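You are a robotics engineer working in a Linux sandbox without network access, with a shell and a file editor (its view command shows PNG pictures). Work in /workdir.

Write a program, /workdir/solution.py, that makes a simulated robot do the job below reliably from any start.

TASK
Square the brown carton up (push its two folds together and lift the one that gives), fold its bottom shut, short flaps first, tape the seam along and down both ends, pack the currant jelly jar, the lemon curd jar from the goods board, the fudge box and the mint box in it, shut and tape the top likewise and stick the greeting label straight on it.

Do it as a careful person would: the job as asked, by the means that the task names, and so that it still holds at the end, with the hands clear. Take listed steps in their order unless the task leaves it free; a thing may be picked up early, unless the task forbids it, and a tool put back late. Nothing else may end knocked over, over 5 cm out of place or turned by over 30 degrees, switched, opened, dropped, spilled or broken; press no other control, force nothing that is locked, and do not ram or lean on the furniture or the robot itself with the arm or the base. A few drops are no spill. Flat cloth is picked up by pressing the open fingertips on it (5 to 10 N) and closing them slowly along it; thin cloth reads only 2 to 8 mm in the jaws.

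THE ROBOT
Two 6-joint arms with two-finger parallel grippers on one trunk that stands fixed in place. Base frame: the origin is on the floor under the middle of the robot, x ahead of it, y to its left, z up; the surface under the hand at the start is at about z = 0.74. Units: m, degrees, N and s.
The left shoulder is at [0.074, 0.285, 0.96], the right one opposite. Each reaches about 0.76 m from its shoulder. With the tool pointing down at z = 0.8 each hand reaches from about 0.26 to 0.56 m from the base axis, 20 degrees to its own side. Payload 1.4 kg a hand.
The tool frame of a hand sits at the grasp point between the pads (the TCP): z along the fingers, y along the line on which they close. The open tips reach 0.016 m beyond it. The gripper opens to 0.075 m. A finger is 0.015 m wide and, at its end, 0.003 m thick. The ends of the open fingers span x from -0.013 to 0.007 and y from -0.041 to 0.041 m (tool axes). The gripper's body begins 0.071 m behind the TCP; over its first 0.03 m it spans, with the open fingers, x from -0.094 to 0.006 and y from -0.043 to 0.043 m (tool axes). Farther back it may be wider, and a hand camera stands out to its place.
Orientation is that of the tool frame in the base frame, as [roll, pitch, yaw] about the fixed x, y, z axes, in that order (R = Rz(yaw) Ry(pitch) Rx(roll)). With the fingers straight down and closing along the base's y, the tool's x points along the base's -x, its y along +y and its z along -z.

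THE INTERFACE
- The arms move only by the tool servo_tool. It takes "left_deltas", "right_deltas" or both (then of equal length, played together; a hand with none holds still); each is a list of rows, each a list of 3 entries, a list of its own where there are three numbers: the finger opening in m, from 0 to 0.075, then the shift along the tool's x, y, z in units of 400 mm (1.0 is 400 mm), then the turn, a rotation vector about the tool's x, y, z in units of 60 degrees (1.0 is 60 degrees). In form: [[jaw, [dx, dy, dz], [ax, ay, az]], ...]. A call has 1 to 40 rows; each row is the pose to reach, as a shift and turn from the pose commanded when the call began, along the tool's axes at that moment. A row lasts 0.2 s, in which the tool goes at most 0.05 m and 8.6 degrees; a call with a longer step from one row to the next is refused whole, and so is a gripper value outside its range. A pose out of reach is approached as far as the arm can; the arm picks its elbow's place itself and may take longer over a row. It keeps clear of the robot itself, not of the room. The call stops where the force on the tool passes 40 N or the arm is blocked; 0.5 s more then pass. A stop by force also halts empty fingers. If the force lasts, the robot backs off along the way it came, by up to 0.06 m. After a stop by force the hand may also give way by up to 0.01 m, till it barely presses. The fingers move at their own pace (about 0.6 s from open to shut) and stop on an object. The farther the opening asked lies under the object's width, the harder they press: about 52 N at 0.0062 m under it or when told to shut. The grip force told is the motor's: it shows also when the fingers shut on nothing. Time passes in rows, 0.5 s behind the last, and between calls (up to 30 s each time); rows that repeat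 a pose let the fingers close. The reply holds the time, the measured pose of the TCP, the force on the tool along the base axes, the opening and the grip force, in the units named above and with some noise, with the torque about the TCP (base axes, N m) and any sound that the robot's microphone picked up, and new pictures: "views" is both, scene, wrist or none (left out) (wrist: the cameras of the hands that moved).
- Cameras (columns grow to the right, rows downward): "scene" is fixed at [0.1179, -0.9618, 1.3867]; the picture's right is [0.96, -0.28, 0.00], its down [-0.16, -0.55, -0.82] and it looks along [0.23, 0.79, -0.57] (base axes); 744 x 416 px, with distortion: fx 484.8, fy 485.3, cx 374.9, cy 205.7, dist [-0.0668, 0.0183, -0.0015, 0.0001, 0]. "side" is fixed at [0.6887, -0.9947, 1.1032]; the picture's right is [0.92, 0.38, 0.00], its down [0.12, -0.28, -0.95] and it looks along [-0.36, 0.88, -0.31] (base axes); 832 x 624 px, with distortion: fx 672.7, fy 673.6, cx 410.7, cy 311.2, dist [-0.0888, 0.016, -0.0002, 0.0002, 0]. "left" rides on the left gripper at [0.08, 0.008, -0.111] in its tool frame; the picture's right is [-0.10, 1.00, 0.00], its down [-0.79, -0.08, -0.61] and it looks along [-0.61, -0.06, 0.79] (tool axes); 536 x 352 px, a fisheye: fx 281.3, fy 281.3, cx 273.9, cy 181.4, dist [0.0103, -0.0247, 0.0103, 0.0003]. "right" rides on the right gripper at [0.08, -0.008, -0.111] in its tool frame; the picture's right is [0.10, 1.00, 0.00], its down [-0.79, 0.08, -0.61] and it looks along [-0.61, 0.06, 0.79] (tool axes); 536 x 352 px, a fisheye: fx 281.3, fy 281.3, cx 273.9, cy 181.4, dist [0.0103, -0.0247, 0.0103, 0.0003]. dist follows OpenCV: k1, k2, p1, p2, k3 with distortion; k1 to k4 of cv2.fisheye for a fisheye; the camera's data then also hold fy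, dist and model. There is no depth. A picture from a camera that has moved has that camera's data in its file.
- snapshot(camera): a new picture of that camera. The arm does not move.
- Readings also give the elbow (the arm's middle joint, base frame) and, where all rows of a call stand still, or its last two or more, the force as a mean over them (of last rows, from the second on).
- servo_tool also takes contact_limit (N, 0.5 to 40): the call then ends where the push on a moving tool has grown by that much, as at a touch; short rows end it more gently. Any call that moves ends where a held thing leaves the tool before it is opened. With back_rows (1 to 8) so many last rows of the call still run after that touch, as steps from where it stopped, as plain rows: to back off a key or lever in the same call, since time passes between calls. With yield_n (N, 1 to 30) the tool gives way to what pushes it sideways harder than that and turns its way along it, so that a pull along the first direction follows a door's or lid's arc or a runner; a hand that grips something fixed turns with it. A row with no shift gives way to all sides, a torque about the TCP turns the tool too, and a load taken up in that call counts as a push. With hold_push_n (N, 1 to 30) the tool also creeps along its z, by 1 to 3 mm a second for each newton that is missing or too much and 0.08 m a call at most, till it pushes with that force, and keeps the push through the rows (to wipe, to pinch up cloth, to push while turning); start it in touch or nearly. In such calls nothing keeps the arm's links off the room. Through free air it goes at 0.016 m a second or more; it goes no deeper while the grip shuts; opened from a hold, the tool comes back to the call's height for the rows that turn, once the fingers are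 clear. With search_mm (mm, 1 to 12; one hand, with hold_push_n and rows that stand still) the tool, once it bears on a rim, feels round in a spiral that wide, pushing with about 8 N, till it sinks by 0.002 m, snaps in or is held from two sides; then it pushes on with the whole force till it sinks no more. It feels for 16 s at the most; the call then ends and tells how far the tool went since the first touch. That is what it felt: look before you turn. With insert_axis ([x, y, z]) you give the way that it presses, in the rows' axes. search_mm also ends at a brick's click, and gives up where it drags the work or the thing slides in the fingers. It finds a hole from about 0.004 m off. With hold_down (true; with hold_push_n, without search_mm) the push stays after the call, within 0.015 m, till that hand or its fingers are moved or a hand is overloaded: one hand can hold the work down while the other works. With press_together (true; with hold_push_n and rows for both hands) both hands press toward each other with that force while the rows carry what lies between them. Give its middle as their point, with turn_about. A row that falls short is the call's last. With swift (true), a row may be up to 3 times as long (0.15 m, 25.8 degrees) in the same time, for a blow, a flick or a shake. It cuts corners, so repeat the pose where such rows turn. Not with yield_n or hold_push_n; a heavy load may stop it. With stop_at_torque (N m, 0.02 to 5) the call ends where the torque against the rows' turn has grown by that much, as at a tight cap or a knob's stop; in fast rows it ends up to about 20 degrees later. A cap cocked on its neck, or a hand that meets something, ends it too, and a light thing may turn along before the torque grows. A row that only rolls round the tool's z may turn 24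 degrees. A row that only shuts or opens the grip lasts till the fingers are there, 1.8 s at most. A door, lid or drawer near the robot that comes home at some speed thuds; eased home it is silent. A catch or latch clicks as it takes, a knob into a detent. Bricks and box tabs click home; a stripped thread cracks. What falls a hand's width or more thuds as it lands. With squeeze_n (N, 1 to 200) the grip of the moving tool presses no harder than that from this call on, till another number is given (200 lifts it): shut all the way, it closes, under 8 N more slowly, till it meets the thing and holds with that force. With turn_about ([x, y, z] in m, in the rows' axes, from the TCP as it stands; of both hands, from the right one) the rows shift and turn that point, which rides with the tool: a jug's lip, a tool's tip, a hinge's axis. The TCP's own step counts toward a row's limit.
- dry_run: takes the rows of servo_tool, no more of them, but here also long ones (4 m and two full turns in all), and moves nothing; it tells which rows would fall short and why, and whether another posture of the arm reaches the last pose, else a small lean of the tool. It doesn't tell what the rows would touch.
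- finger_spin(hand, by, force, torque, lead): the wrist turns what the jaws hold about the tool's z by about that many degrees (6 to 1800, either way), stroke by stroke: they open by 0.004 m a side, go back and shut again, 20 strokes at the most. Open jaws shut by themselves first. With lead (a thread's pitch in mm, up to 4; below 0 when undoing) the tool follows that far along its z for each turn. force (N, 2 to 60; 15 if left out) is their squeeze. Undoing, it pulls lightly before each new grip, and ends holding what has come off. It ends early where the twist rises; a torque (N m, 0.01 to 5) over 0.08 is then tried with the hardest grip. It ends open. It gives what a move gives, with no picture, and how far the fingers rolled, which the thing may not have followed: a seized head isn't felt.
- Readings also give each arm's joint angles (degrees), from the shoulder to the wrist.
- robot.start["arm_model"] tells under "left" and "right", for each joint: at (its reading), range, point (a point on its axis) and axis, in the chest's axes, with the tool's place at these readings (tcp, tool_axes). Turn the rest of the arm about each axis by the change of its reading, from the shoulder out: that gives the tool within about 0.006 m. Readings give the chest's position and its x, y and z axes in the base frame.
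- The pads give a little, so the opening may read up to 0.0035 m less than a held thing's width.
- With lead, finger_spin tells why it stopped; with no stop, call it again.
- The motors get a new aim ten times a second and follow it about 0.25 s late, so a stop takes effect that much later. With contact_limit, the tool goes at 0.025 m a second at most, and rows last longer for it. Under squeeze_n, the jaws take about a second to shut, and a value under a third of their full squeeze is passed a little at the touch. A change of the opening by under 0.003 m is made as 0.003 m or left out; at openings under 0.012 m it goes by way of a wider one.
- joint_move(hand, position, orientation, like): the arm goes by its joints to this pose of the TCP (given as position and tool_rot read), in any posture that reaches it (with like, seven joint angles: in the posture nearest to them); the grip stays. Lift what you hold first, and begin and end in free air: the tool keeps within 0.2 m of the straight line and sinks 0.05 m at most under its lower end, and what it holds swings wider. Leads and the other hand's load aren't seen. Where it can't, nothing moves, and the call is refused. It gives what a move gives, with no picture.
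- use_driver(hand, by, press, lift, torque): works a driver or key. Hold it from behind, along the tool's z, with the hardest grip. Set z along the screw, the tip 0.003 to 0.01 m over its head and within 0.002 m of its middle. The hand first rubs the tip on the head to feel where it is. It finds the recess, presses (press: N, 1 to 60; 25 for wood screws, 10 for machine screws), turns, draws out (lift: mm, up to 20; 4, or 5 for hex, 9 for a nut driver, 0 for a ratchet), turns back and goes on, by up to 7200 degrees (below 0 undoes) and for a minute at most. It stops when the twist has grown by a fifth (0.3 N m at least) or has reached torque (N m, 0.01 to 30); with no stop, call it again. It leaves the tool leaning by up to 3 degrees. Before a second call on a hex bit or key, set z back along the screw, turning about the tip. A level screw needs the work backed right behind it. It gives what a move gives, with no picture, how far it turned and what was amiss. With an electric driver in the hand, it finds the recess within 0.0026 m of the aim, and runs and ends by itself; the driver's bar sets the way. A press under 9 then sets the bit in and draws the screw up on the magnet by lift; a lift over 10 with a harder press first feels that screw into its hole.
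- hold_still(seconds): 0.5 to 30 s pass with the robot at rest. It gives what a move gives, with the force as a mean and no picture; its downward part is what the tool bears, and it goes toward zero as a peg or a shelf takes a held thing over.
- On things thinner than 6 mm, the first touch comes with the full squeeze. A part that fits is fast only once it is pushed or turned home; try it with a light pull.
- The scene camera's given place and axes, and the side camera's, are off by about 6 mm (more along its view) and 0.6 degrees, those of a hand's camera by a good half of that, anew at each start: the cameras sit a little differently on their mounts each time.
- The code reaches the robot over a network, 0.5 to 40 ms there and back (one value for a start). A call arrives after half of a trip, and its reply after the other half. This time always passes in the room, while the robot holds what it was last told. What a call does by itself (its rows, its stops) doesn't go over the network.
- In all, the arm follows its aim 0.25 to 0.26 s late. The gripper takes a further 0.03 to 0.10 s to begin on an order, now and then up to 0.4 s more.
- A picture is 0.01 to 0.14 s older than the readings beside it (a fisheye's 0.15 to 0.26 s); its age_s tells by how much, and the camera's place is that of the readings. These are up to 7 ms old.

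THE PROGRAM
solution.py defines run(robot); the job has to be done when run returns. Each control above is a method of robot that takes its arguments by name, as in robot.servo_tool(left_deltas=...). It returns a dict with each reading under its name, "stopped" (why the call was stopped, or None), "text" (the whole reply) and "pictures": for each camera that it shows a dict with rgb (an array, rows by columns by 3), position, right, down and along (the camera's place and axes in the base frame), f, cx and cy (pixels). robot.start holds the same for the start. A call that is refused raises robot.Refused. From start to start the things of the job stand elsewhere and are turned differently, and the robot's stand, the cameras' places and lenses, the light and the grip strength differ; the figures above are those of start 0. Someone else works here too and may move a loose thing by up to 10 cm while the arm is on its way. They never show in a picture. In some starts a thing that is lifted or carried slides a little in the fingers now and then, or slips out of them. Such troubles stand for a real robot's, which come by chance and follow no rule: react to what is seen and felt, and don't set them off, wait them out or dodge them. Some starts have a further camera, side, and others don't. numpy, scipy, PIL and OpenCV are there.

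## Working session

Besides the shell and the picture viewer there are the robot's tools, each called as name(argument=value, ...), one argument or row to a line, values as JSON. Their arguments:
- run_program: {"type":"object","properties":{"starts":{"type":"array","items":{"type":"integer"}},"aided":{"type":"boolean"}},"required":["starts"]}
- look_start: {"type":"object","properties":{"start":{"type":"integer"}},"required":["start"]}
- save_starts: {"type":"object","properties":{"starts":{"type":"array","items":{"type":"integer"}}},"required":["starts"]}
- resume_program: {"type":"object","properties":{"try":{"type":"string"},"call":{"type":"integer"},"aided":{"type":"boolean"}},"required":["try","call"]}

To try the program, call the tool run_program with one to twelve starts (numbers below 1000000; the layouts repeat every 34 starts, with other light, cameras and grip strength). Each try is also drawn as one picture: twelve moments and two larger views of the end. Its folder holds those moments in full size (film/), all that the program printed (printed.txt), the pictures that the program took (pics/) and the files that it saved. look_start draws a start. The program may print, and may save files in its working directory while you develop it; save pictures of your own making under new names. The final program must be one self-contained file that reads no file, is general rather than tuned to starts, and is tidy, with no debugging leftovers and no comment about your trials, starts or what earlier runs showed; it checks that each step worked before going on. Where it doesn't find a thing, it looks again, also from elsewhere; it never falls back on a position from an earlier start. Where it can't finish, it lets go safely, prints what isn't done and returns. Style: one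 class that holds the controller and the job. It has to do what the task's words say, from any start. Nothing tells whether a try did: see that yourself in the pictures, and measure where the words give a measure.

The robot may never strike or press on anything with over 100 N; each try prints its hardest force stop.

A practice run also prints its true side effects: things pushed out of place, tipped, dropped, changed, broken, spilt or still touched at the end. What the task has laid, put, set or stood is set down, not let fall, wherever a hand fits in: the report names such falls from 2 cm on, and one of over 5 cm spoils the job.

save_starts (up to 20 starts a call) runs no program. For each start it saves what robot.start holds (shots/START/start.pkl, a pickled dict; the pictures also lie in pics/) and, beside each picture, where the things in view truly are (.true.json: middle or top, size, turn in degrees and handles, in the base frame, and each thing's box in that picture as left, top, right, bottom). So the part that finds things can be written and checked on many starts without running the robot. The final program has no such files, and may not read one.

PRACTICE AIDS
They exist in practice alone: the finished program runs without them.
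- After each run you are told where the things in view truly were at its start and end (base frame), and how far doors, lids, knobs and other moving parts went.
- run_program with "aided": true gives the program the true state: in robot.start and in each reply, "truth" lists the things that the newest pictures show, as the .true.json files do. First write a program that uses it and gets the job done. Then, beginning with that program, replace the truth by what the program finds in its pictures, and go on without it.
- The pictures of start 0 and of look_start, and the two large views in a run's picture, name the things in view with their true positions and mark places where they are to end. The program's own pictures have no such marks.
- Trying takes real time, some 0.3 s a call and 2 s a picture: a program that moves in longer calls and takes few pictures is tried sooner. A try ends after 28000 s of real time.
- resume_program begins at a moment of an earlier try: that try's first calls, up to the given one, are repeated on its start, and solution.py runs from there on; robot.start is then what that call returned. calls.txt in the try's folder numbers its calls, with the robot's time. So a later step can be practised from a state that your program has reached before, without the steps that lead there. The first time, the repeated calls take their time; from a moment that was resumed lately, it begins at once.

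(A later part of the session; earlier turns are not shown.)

```bash
cd /workdir; grep -B5 "537s TROUBLE" runs/091_start71/log.txt | cut -c1-230; grep -B4 "1370s TROUBLE" runs/091_start71/log.txt | cut -c1-200; grep -h -A1 "tack:201[35]" runs/091_start*/log.txt | grep "tack:2015" | cut -c1-130; echo; sed -n '/\[107\] 217s carry/,/\[188\]/p' runs/091_start80/log.txt | grep -v lookout | cut -c1-200
```

```text
[218] 530s steady:1939 l[407 -162 926] e[1 -3 7] o75/13 r1 w0.0 F[-0 1 8] q[-0 3 2 7 -1 1] 
[219] 532s tape_wall:2000 r[511 -269 873] e[0 1 1] o35/9 r0 w21.9 
[220] 534s tape_wall:2000 l[407 -161 925] e[1 -2 5] o82/14 r1 w0.0 F[-1 3 9] q[-0 4 2 7 -1 2] r[507 -267 872] e[-3 3 -0] o29/7 r1 w21.9 F[7 -4 -3] q[1 -1 -0 0 -5 4] 
   [221] stopped in row 5 (left hand): the arm was blocked (hand on something outside); the commanded pose is now the measured one [] [-0.2, 0.6, 0.7] [1.1, -0.3, -1.6]
[223] 537s tape_wall:2000 l[406 -162 923] e[-0 0 -1] o1/0 r0 w0.0 r[487 -267 853] e[0 -1 0] o34/8 r0 w21.9 STOP None
[223] 537s TROUBLE taping its bottom RuntimeError('the hands were stopped at the carton') ['<lambda>:2376', 'tape:2078', 'lay_tape:2038', 'tape_wall:2000', '<genexpr>:2000', 'stamp:1978', 'bear:1968']
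[577] 1357s lift:1885 r[305 -576 892] e[1 -0 -2] o24/4 r1 w21.9 
[578] 1362s tack:2011 l[399 -149 925] e[-4 -0 -0] o6/1 r0 w74.2 
[581] 1368s tack:2013 l[404 -151 872] e[1 -2 7] o63/10 r1 w74.5 F[-1 3 9] q[-0 3 2 5 -0 0] 
[582] 1370s tack:2015 l[408 -156 862] e[5 -7 14] o80/14 r3 w25.9 F[0 1 8] q[-0 4 2 8 -0 0] 
[582] 1370s TROUBLE taping its top RuntimeError('the flaps do not go down') ['<lambda>:2380', 'tape:2077', 'tack:2017']
[198] 492s tack:2015 l[371 -140 928] e[0 -2 6] o78/14 r1 w26.2 F[-1 -0 9] q[0 4 2 8 -1 0] 
[582] 1370s tack:2015 l[408 -156 862] e[5 -7 14] o80/14 r3 w25.9 F[0 1 8] q[-0 4 2 8 -0 0] 
[610] 1426s tack:2015 l[408 -154 859] e[5 -7 12] o77/13 r2 w26.2 F[-1 0 7] q[0 3 2 8 0 0] 
[174] 432s tack:2015 l[389 -112 927] e[1 -2 5] o80/14 r1 w26.4 F[-0 2 8] q[0 3 3 8 -1 0] 
[541] 1279s tack:2015 l[404 -150 857] e[2 -5 9] o83/14 r2 w26.4 F[-1 1 8] q[-0 3 2 8 -0 0] 
[262] 580s tack:2015 l[376 -167 930] e[1 -4 8] o80/14 r2 w26.1 F[-0 0 8] q[0 4 2 8 -0 0] 
[618] 1364s tack:2015 l[408 -168 859] e[4 -7 11] o85/14 r2 w25.9 F[1 1 8] q[0 4 3 7 0 0] 
[275] 683s tack:2015 l[364 -170 929] e[2 -3 8] o81/14 r2 w26.1 F[0 0 8] q[-0 4 2 8 -1 -0] 
[609] 1440s tack:2015 l[403 -159 855] e[2 -4 8] o82/14 r2 w25.7 F[-1 1 9] q[0 3 2 8 -0 -0] 

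[107] 217s carry(2) [428 -225 867] 134 err [-4 2 1] [0 -0 -0] shear 14/14 fit 0.70 
[107] 217s real 276 cpu 63 CK s2
[108] 224s rest:684 l[374 445 961] e[-1 0 -1] o2/1 r0 w0.0 
[109] 226s take_flap:1580 r[465 -324 1009] e[1 0 1] o2/0 r0 w30.0 
[110] 227s take_flap:1582 r[462 -324 967] e[-1 0 -3] o4/1 r1 w30.0 
[111] 228s take_flap:1586 r[463 -324 967] e[-1 0 -3] o5/1 r0 w2.3 
[112] 230s crease:1704 r[503 -302 911] e[0 -0 -3] o27/6 r0 w2.3 F[3 1 6] q[-0 1 2 3 1 -0] 
[113] 233s crease:1705 r[501 -300 912] e[-1 1 -2] o44/10 r1 w2.3 F[1 -1 10] q[0 3 2 5 -5 0] 
[114] 234s crease:1710 r[438 -286 944] e[-2 -2 -3] o29/7 r1 w30.0 F[0 -4 4] q[0 2 1 2 -5 2] 
[115] 239s crease:1711 r[448 -292 935] e[7 -7 47] o67/7 r6 w32.0 F[-2 0 27] q[-0 7 5 -5 -1 -1] 
[117] 257s crease:1714 r[436 -281 952] e[-0 -3 6] o6/2 r2 w29.6 
[121] 265s fold(2) [418 -191 867] 126 err [-3 1 1] [-0 1 3] shear 9/8 fit 0.51 bl32/29
[122] 280s pinch:2117 l[499 -135 848] e[1 -1 1] o4/0 r0 w0.0 
[123] 283s pinch:2117 r[338 -249 846] e[-1 -1 -1] o4/1 r0 w0.0 
[124] 284s pinch:2119 l[482 -142 840] e[-1 2 -7] o9/1 r1 w0.0 r[351 -237 846] e[-2 0 -1] o5/1 r1 w0.0 
[125] 286s pinch:2120 l[479 -145 840] e[-4 -1 -7] o45/8 r1 w0.0 F[13 -1 0] q[3 -0 -0 3 -5 1] r[354 -237 846] e[1 0 -1] o34/7 r0 w0.0 F[-4 -4 -1] q[1 -0 -2 -5 -2 1] 
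[126] 287s pinch:2124 l[470 -165 846] e[-8 -1 -1] o43/7 r2 w0.0 F[-0 7 0] q[3 -0 0 1 -4 1] r[351 -259 848] e[0 2 1] o29/6 r1 w0.0 F[-8 -0 0] q[0 0 -2 -4 -4 1] 
[127] 288s pinch:2124 l[446 -201 855] e[-26 -15 8] o21/4 r4 w0.0 F[-7 7 1] q[1 1 -0 0 -3 1] r[354 -280 855] e[7 5 8] o16/4 r3 w0.0 F[-3 -1 -1] q[0 0 -1 -2 -2 1] 
[128] 290s pinch:2126 l[471 -189 851] e[-2 -4 4] o7/1 r1 w0.0 r[351 -284 851] e[4 1 4] o5/1 r1 w0.0 
[129] 291s pinch:2127 l[488 -174 850] e[1 -0 3] o5/1 r1 w0.0 r[333 -296 847] e[-1 0 -0] o2/0 r0 w0.0 
[142] 317s shove(7) [410 -235 867] 129 err [-20 28 1] [0 -0 3] shear 9/31 fit 0.37 bl32/12 bf0/-4
[142] 317s TROUBLE folding its bottom RuntimeError('the carton is not as it should be') ['<lambda>:2375', 'fold:1793', 'bring:1643', 'shove:2143', 'inspect:41', 'inspect:1358']
[142] 317s real 382 cpu 87 CK trouble142
[143] 323s leave:1604 r[296 -386 1043] e[-1 0 -2] o2/0 r1 w0.0 
[144] 324s leave:1605 r[296 -387 1043] e[-0 0 -2] o2/0 r1 w0.0 
[145] 325s leave:1604 l[235 -74 972] e[0 1 -1] o3/1 r0 w0.0 
[146] 326s leave:1605 l[235 -74 972] e[0 1 -2] o3/1 r0 w0.0 
[147] 329s rest:684 l[375 444 962] e[-0 -1 -1] o1/0 r0 w0.0 
[148] 333s rest:684 r[346 -498 962] e[-1 0 -1] o5/1 r0 w0.0 
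[152] 342s recover(2) [424 -257 867] 125 err [-5 6 1] [0 -0 -1] shear 27/31 fit 0.58 bl11/12 bf0/-4
[153] 356s rest:684 l[375 444 962] e[-1 -0 -1] o1/1 r0 w0.0 
[154] 359s take_flap:1580 r[423 -336 1004] e[-1 -1 -2] o2/1 r0 w30.0 
[157] 364s take_flap:1582 r[425 -341 970] e[0 1 1] o3/0 r0 w30.0 
[158] 366s take_flap:1586 r[428 -334 975] e[4 8 6] o11/3 r3 w3.1 
[159] 367s crease:1704 r[486 -338 916] e[1 7 2] o49/11 r2 w2.3 F[1 -0 7] q[-0 2 2 6 0 -1] 
[160] 370s crease:1705 r[487 -335 916] e[2 9 2] o44/10 r2 w2.3 F[-2 1 14] q[-0 3 2 2 -6 -0] 
[161] 372s crease:1710 r[418 -305 942] e[-1 2 -4] o23/5 r1 w30.0 F[-2 -4 5] q[0 1 0 1 -5 2] 
   [162] stopped in row 23 (right hand): the force on the tool passed its limit at 40 N (the readings are from after the stop); the commanded pose is now the measured one [] [-0.8, 0.1, 0.1] [1.4, -0.
[164] 379s crease:1711 r[442 -322 909] e[0 -0 0] o1/0 r0 w29.6 STOP None
[166] 396s crease:1714 r[417 -300 944] e[-1 -0 -2] o7/1 r0 w29.6 
[175] 412s fold(5) [435 -198 867] 106 err [-4 1 1] [-0 -0 -0] shear 11/11 fit 0.70 bl19/19
[176] 428s rest:684 l[373 445 959] e[-2 0 -3] o4/1 r0 w0.0 
[177] 432s take_flap:1580 r[460 -271 997] e[-1 1 -0] o3/0 r0 w40.2 
[178] 433s take_flap:1582 r[462 -284 959] e[-0 0 -3] o4/1 r1 w40.2 
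[179] 435s take_flap:1586 r[461 -285 959] e[-1 -1 -2] o3/1 r0 w2.7 
[180] 436s carry:1617 r[462 -284 1004] e[-0 1 2] o2/0 r1 w2.3 
[181] 438s carry:1618 r[467 -304 980] e[-1 1 -1] o5/1 r0 w2.3 
[182] 439s carry:1620 r[467 -304 961] e[-1 1 -0] o4/1 r0 w2.3 
[183] 440s leave:1604 r[467 -304 961] e[-1 1 -1] o2/0 r0 w35.5 
[184] 441s leave:1605 r[461 -295 996] e[0 -1 -2] o7/1 r0 w35.5 
[188] 447s carry(2) [404 -239 867] 133 err [-4 1 1] [0 -0 -0] shear 12/12 fit 0.68 bl19/19
```

```bash
cd /workdir; cat src/72_carry.py src/74_fold.py
```

```text
    # ------------------------------------------------------------------ carrying the empty carton

    def work_places(self, end, taping=False):
        """Frames of the standing carton, that end up, at which both arms can work on it, and what each costs."""
        xy = WORK_PLACE[end] + lattice(np.arange(-0.06, 0.061, 0.01), np.arange(-0.2, 0.13, 0.01))
        x, y = (xy - WORK_PLACE[end]).T
        yaws = WORK_HEADING[end] + 105 * y
        spots = pose(np.insert(xy, 2, TABLE + 0.02, 1), spin(2, yaws))
        needed = np.vstack([lattice([-0.15, 0.15], np.linspace(-0.09, 0.09, 7), [0.02]),
                            lattice(np.linspace(-0.11, 0.11, 7), [-0.15, 0.1], [-0.015])])
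        room = self.room(place(spots, needed), ("carton", "tape gun") + self.packed)
        cramped = np.minimum(x, 0) * (end == "top")
        awkward = np.hypot(2 * x - 0.6 * np.minimum(y, 0) * (end == "bottom"), y - cramped)
        best = np.argmin(awkward + 8 * (np.maximum(0.02 - room, 0) + np.maximum(self.edge + 0.115 - xy[:, 0], 0)))
        centre = np.r_[xy[best], TABLE + (RIM if end == "bottom" else SHUT)]
        yaw = yaws[best] + 300 * cramped[best] * (not taping)
        return [(pose(centre, spin(2, yaw + turn + half) @ spin(0, 90 - 90 * ENDS[end])), 0.0002 * abs(turn))
                for turn in (0, -10, 10, 25, 45, -30, 65, -55, 90) for half in (0, 180)]

    def flap_grips(self, side, reach=(0.052,), slants=np.arange(-70, 71, 10)):
        """Tool poses, in a flap's frame, that take it by its faces, and the choices that they stand for."""
        half = self.wall(side, 0)[1] / 2 - 0.02
        choice = options(np.linspace(-half, half, 7), reach, slants, [0, 180])
        along, reach, slant, roll = choice
        return tip_at(np.c_[along, 0 * along, reach], spin(1, slant) @ DOWN @ spin(2, roll)), choice

    def plan_carry(self, frame, targets):
        """How to take the carton by a flap and set it down at the best of some frames with their costs."""
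        plates, plans = self.plates(self.shear, self.bends).values(), []
        for side in HINGE:
            grips, (along, _, slant, _) = self.flap_grips(side, [0.05])
            flap, later = (self.flap("bottom", side, self.bends["bottom", side], shear)
                           for shear in (self.shear, min(self.shear, RELAXED)))
            fit = np.minimum(self.fitting(flap @ grips, plates, 0.04), 0.01)
            grips, along, fit = grips[fit > 0.003], along[fit > 0.003], fit[fit > 0.003]
            rim = place(frame @ flap, FLAP * UP)
            swivels = [0] if abs((frame @ flap)[2, 0]) < 0.8 else [0, -12, 12, -24, 24]
            swung = pose(rim, spin(2, swivels)) @ pose(-rim) @ frame
            taken, grips = (swung[:, None] @ flap @ grips).reshape(-1, 4, 4), later @ grips
            steps = np.stack([backed(taken, 0.045), taken, shifted(taken, 0.04 * UP)], 1)
            cramped = np.maximum(0.01 - self.room(place(swung, self.outline(plates, 0.03)[0])), 0)
            cost = ((0.00012 + cramped)[:, None] * np.abs(swivels)[:, None] + 0.05 * np.abs(along)).ravel()
            for hand in HANDS:
                ends = np.array([[at @ grips, shifted(at @ grips, 0.02 * UP)] for at, _ in targets])
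                ease = np.minimum(self.solve(hand, ends)[1].min(1), 10) * 0.001
                prices = np.array([price for _, price in targets])
                goal = np.argmax(ease - prices[:, None] - (ease < 0.003), 0)
                enough = np.minimum(fit, 2 * ease[goal, np.arange(len(grips))])
                total = cost + np.tile(prices[goal], len(swivels))
                best, worth = self.choose(hand, steps, total, np.tile(enough, len(swivels)), jaw=0.05,
                                          ignore=["carton"], other=False)
                swivel, k = swivels[best // len(grips)], best % len(grips)
                plans.append(SimpleNamespace(hand=hand, side=side, tool=taken[best], grip=grips[k], swivel=swivel,
                                             target=targets[goal[k]][0], worth=worth, merit=worth - total[best]))
        return max(plans, key=lambda plan: plan.merit)

    def off_flap(self, hand, tool, end, side):
        """The nearest pose, along the fingers or toward the rim, at which a hand is clear of a flap."""
        flap = self.obstacles[f"carton {end} {side}"]
        ways = unit(np.outer([0, 1, 2, 3], flap.frame[:3, 2]) - np.outer([3, 2, 1, 0], tool[:3, 2]))
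        shifts = (np.arange(0.03, 0.1, 0.008)[:, None, None] * ways).reshape(-1, 3)
        tools = pose(tool[:3, 3] + shifts, tool[:3, :3])
        off = np.minimum(self.fitting(tools, [flap], 0), 0.012)
        best, _ = self.choose(hand, tools[:, None], 0.05 * np.linalg.norm(shifts, axis=1), off, jaw=0.03, other=False)
        return tools[best]

    def take_flap(self, hand, tool, end, side, jaw):
        """Grip a flap by its faces; where the fingers shut on something else, let go and say False."""
        near = self.off_flap(hand, tool, end, side)
        self.go(hand, near, jaw)
        self.settle(hand)
        if self.line(**{hand: tool}, speed=0.05):
            self.settle(hand, within=0.004, tries=1)
            if jaw > 0.04:
                self.grip(hand, 0, squeeze_n=20)
            if 0.0013 < self.grip(hand, 0, squeeze_n=200) < 0.005:
                return True
        self.leave(hand, jaw, near)
        return False

    def grasp(self, hand, tool, width, squeeze, back):
        """Move an open hand on to a pose and shut it; where it does not hold that width, draw back and say False."""
        jaw = self.jaw[hand]
        if self.line(**{hand: tool}, speed=0.06):
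            self.settle(hand, within=0.003, tries=1)
            if np.linalg.norm(self.miss(hand)) < 0.009 and abs(self.grip(hand, 0, squeeze_n=squeeze) - width) < 0.005:
                return True
        self.leave(hand, jaw, backed(tool, back))
        return False

    def leave(self, hand, jaw, clear):
        """Open the fingers and draw them away to a pose."""
        self.load[hand], self.bearing[hand] = None, TIP * UP
        self.grip(hand, jaw, push={hand: 0 * UP})
        self.line(**{hand: clear}, speed=0.08)

    def carry(self, targets):
        """Take the empty carton by a flap and stand it at one of some frames."""
        frame = self.at["carton"]
        plan = self.plan_carry(frame, targets)
        hand, goal, relaxed = plan.hand, plan.target @ plan.grip, min(self.shear, RELAXED)
        self.rest(MATE[hand])
        if not self.take_flap(hand, plan.tool, "bottom", plan.side, 0.06 if plan.swivel else 0.04):
            return self.inspect(frame, slack=14)
        corners = lattice([-0.095, 0, 0.095], [-0.066, 0, 0.066], [-0.115, -0.04, 0.04, 0.115])
        self.take("carton", hand, inverse(plan.grip), 0.1, np.c_[corners, 0 * corners[:, 0] + 0.012])
        self.line(**{hand: shifted(plan.tool, 0.04 * UP)}, speed=0.05)
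        self.go(hand, shifted(goal, 0.02 * UP), speed=0.15)
        self.settle(hand, within=0.004, tries=1)
        self.line(**{hand: goal}, speed=0.03)
        self.shear = relaxed
        self.note("carton", plan.target)
        self.load[hand] = None
        self.leave(hand, 0.035, self.off_flap(hand, goal, "bottom", plan.side))
        self.inspect(plan.target, slack=14)

    def take(self, name, hand, in_hand, mass, balls, centre=(0, 0, 0)):
        """Record that a hand bears a thing: its frame in the tool's, its mass and balls that cover it."""
        self.forget(name)
        balls = np.c_[place(in_hand, balls[:, :3]), balls[:, 3]]
        self.load[hand] = SimpleNamespace(name=name, frame=in_hand, mass=mass, centre=place(in_hand, centre),
                                          balls=balls, width=self.width(hand))

    def bring(self, end, within=0.02, degrees=3.5, taping=False):
        """Stand the carton, that end up, where both arms can work on it, its x axis to the left."""
        for attempt in range(6):
            targets = self.work_places(end, taping)
            frame, best, leeway = self.at["carton"], targets[0][0], 1 + attempt / 4
            if (frame[2, 2] * ENDS[end] > 0.9 and np.linalg.norm(frame[:2, 3] - best[:2, 3]) < within * leeway
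                    and abs(wrap(heading(frame[:3, 0]) - heading(best[:3, 0]), 180)) < degrees * leeway):
                break
            if max(self.bends["bottom", side] for side in HINGE) > 30:
                self.shove(best)
            else:
                self.carry(targets)
        else:
            raise RuntimeError("the carton cannot be stood where it is to be worked on")
        if frame[:3, 0] @ best[:3, 0] < 0:
            self.bends = {(e, OPPOSITE[side]): bend for (e, side), bend in self.bends.items()}
            self.note("carton", frame @ pose(matrix=spin(2, 180)))

    # ------------------------------------------------------------------ folding the flaps

    def other_plates(self, end, side):
        """The carton's parts but for one flap, and the goods in it, as they stand."""
        return [box for name, box in self.obstacles.items()
                if name.startswith(("carton",) + self.packed) and name != f"carton {end} {side}"]

    @staticmethod
    def rolling(choice, angle):
        """Tool poses, in the upright flap's frame: they bend it gripped, then press it on with the outer fingertip."""
        along, first_slant, roll, last_slant, last_bend = choice
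        t, opened = np.clip((angle - GRIPPED) / 30, 0, 1), angle > GRIPPED
        axes = (spin(0, min(angle, GRIPPED) * (1 - t) + last_bend * t) @ spin(1, first_slant * (1 - t) + last_slant * t)
                @ DOWN @ spin(2, roll))
        reach = np.interp(angle, [GRIPPED, 125], [0.056, 0.052])
        spot = np.multiply.outer(along, EX) + spin(0, angle) @ [0, 0.002 * opened, reach]
        return pose(spot, axes) @ pose(np.multiply.outer(opened * (roll / 90 - 1), 0.015 * EY) - TIP * UP)

    def plan_crease(self, end, side, last):
        """Which hand is to crease a short flap, and how."""
        upright = self.at["carton"] @ self.flap(end, side, 0, self.shear)
        choice = options(np.linspace(-0.06, 0.06, 9), np.arange(-60, 61, 10), [0, 180],
                         np.arange(-40, 41, 10), [-20, -5, 10, 25])
        choice = choice[:, np.abs(choice[1] - choice[3]) <= 30]
        first = self.bends[end, side]
        tools = [upright @ self.rolling(choice, max(a, first)) for a in (0, 28, GRIPPED, GRIPPED + 1, 70, 85, last)]
        tools = np.stack([backed(tools[0], 0.035)] + tools + [shifted(tools[-2], 0.025 * UP)], 1)
        plans = []
        for hand in HANDS:
            margin = self.solve(hand, tools)[1].min(1)
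            able = np.flatnonzero(margin >= min(margin.max() - 3, 3))
            fit = self.fitting(tools[able], self.other_plates(end, side), 0.03, 4).min(1)
            cost = 0.00002 * np.abs(choice[1] - choice[3])[able] + 0.02 * np.abs(choice[0, able])
            best, worth = self.choose(hand, tools[able], cost, np.minimum(fit, 0.012), jaw=0.03,
                                      ignore=("carton",) + self.packed, other=False)
            plans.append(SimpleNamespace(hand=hand, choice=choice[:, able[best]], upright=upright, worth=worth))
        return max(plans, key=lambda plan: plan.worth)

    def crease(self, end, side, last):
        """Bend a short flap in past flat and hold it there, so that it stays low when it springs back."""
        plan, first = self.plan_crease(end, side, last), self.bends[end, side]
        hand = plan.hand

        def way(*angles):
            return {hand: [plan.upright @ self.rolling(plan.choice, angle) for angle in angles]}

        tool = way(first)[hand][0]
        self.make_way(hand, np.array(way(first, 55, last)[hand]))
        if first > GRIPPED:
            self.go(hand, shifted(tool, 0.03 * UP), 0.03)
        elif self.take_flap(hand, tool, end, side, 0.03):
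            self.bearing[hand] = place(inverse(tool), plan.upright[:3, 3])
            self.lean(**{hand: -7 * UP})
            self.line(**way(*np.linspace(first, GRIPPED, 5)[1:]), speed=0.05, turn_speed=25)
        else:
            return
        first = max(first, GRIPPED)
        self.jaw[hand], self.bearing[hand] = 0.03, np.array([0, 0.015 * (1 - plan.choice[2] / 90), TIP])
        self.line(**way(first + 2), speed=0.03, hold=2, push={hand: -6 * UP - plan.upright[:3, 1]})
        self.line(**way(*np.linspace(first, last, 8)[1:]), speed=0.04, turn_speed=25, hold=1, push={hand: -6 * UP})
        self.robot.hold_still(seconds=SETTING_TIME)
        back = way(last - 15, 85)[hand]
        self.line(**{hand: back + [shifted(back[1], 0.025 * UP)]}, speed=0.06, push={hand: [0 * UP] * 3})
        self.bearing[hand] = TIP * UP
        self.bends[end, side], self.shear = 0.6 * last, np.clip(self.shear, -4, 4)

    def seam(self, end):
        """A frame on the middle of the shut upper end: x along the seam to the left, z up."""
        frame = self.at["carton"]
        return pose(frame[:3, 3] + SHUT * UP, spin(2, heading(frame[:3, 0])))

    def plan_long(self, end, side, other):
        """How the left hand is to grip a long flap so that it can bend it nearly flat."""
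        frame, first = self.at["carton"], self.bends[end, side]
        grips, (along, reach, _, _) = self.flap_grips(side, [0.045, 0.055], np.arange(-100, 101, 10))
        tools = np.stack([frame @ self.flap(end, side, max(a, first), self.shear) @ grips for a in (0, 25, 50, 78)], 1)
        others = self.other_plates(end, side)
        fit = np.minimum(self.fitting(tools[:, 0], others + [self.obstacles[f"carton {end} {side}"]], 0.035),
                         2 * self.fitting(tools[:, 1:3], others, 0.004).min(1) + 0.004)
        fit = np.minimum(fit, self.fitting(tools[:, 3], [block(frame, [0.217, 0.157, 0.1])], 0.004) + 0.01)
        tools = np.concatenate([backed(tools[:, :1], 0.04), tools], 1)
        best, worth = self.choose("left", tools, 0.05 * (0.055 - reach), np.minimum(fit, 0.012), jaw=0.004,
                                  ignore=("carton",) + self.packed, other=other)
        return SimpleNamespace(grip=grips[best], worth=worth)

    def plan_holding(self, end):
        """Where the right hand's open fingertips hold both short flaps down, clear of the far long flap."""
        seam = self.seam(end)
        rims = [FLAP * np.sin(np.radians(min(self.bends[end, side], 90))) for side in ("left", "right")]
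        across, pitch, turn = options([0.01, 0.02, 0.03], np.arange(5, 31, 5), [-12, 0, 12])
        spots = np.c_[0 * across + (rims[0] - rims[1]) / 2, across, 0 * across - 0.011]
        tools = seam @ tip_at(spots, attitude(turn - 90, pitch))
        tools = np.stack([shifted(tools, 0.05 * UP), tools], 1)
        walls = [box for name, box in self.obstacles.items() if name.endswith(("front", "back"))]
        cost = 0.1 * np.abs(across - 0.02) + 0.0001 * (np.abs(pitch - 20) + 2 * np.abs(turn))
        fit = np.minimum(self.fitting(tools, walls, OPEN).min(1), 0.008)
        best, worth = self.choose("right", tools, cost, fit, jaw=OPEN, ignore=("carton",) + self.packed, other=False)
        return SimpleNamespace(tool=tools[best, 1], worth=worth)

    def fold_long(self, end, side, holding):
        """Bend a long flap over the short ones and hold it there; the right hand may keep those down at first."""
        frame, first = self.at["carton"], self.bends[end, side]
        if holding:
            hold = self.plan_holding(end).tool
            self.make_way("right", hold)
            self.go("right", shifted(hold, 0.05 * UP), OPEN)
            self.settle("right")
            centred = shifted(hold, (self.seam(end) - hold)[:3, 3] @ frame[:3, 0] * frame[:3, 0])
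            self.line(right=centred, speed=0.04, push={"right": -2.5 * UP})
        else:
            self.rest("right")
        grip = self.plan_long(end, side, True).grip

        def way(*angles):
            return [frame @ self.flap(end, side, angle, self.shear) @ grip for angle in angles]

        taken = self.take_flap("left", way(first)[0], end, side, 0.03)
        if taken:
            self.bearing["left"] = place(inverse(grip), np.clip(grip[0, 3], -0.06, 0.06) * EX)
            self.lean(left=-4 * UP)
            self.line(left=way(*np.linspace(first, max(first, 45), 6)[1:]), speed=0.05, turn_speed=25)
        if holding:
            self.line(right=shifted(backed(self.aimed("right"), 0.1), 0.01 * UP), push={"right": 0 * UP})
        if taken:
            self.line(left=way(55, 65, 78), speed=0.05, turn_speed=25)
            self.robot.hold_still(seconds=SETTING_TIME)
            self.line(left=way(65, 47), speed=0.05, push={"left": 0 * UP})
            self.bends.update({(end, side): 44.0, (end, "left"): 84.0, (end, "right"): 84.0})
            self.note("carton", frame)
            self.leave("left", 0.025, self.off_flap("left", way(47)[0], end, side))

    def fold(self, end):
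        """Fold one end's flaps in, the short ones first, each till it stays far enough down."""
        far, near = ("front", "back") if end == "bottom" else ("back", "front")
        over_jars = 105 if end == "top" else 122
        for side, last in (("left", over_jars), ("right", 122), (far, 78), (near, 78)):
            for attempt in range(5):
                if self.bends[end, side] > 0.6 * last - (13 if last == 78 else 9):
                    break
                if attempt == 4:
                    raise RuntimeError(f"a {end} flap does not stay down")
                self.bring(end, 0.04, 14)
                if last == 78:
                    self.fold_long(end, side, side == far)
                else:
                    self.crease(end, side, last)
                self.inspect(self.at["carton"], 8 if last > 78 else 0, [(end, side)])
```

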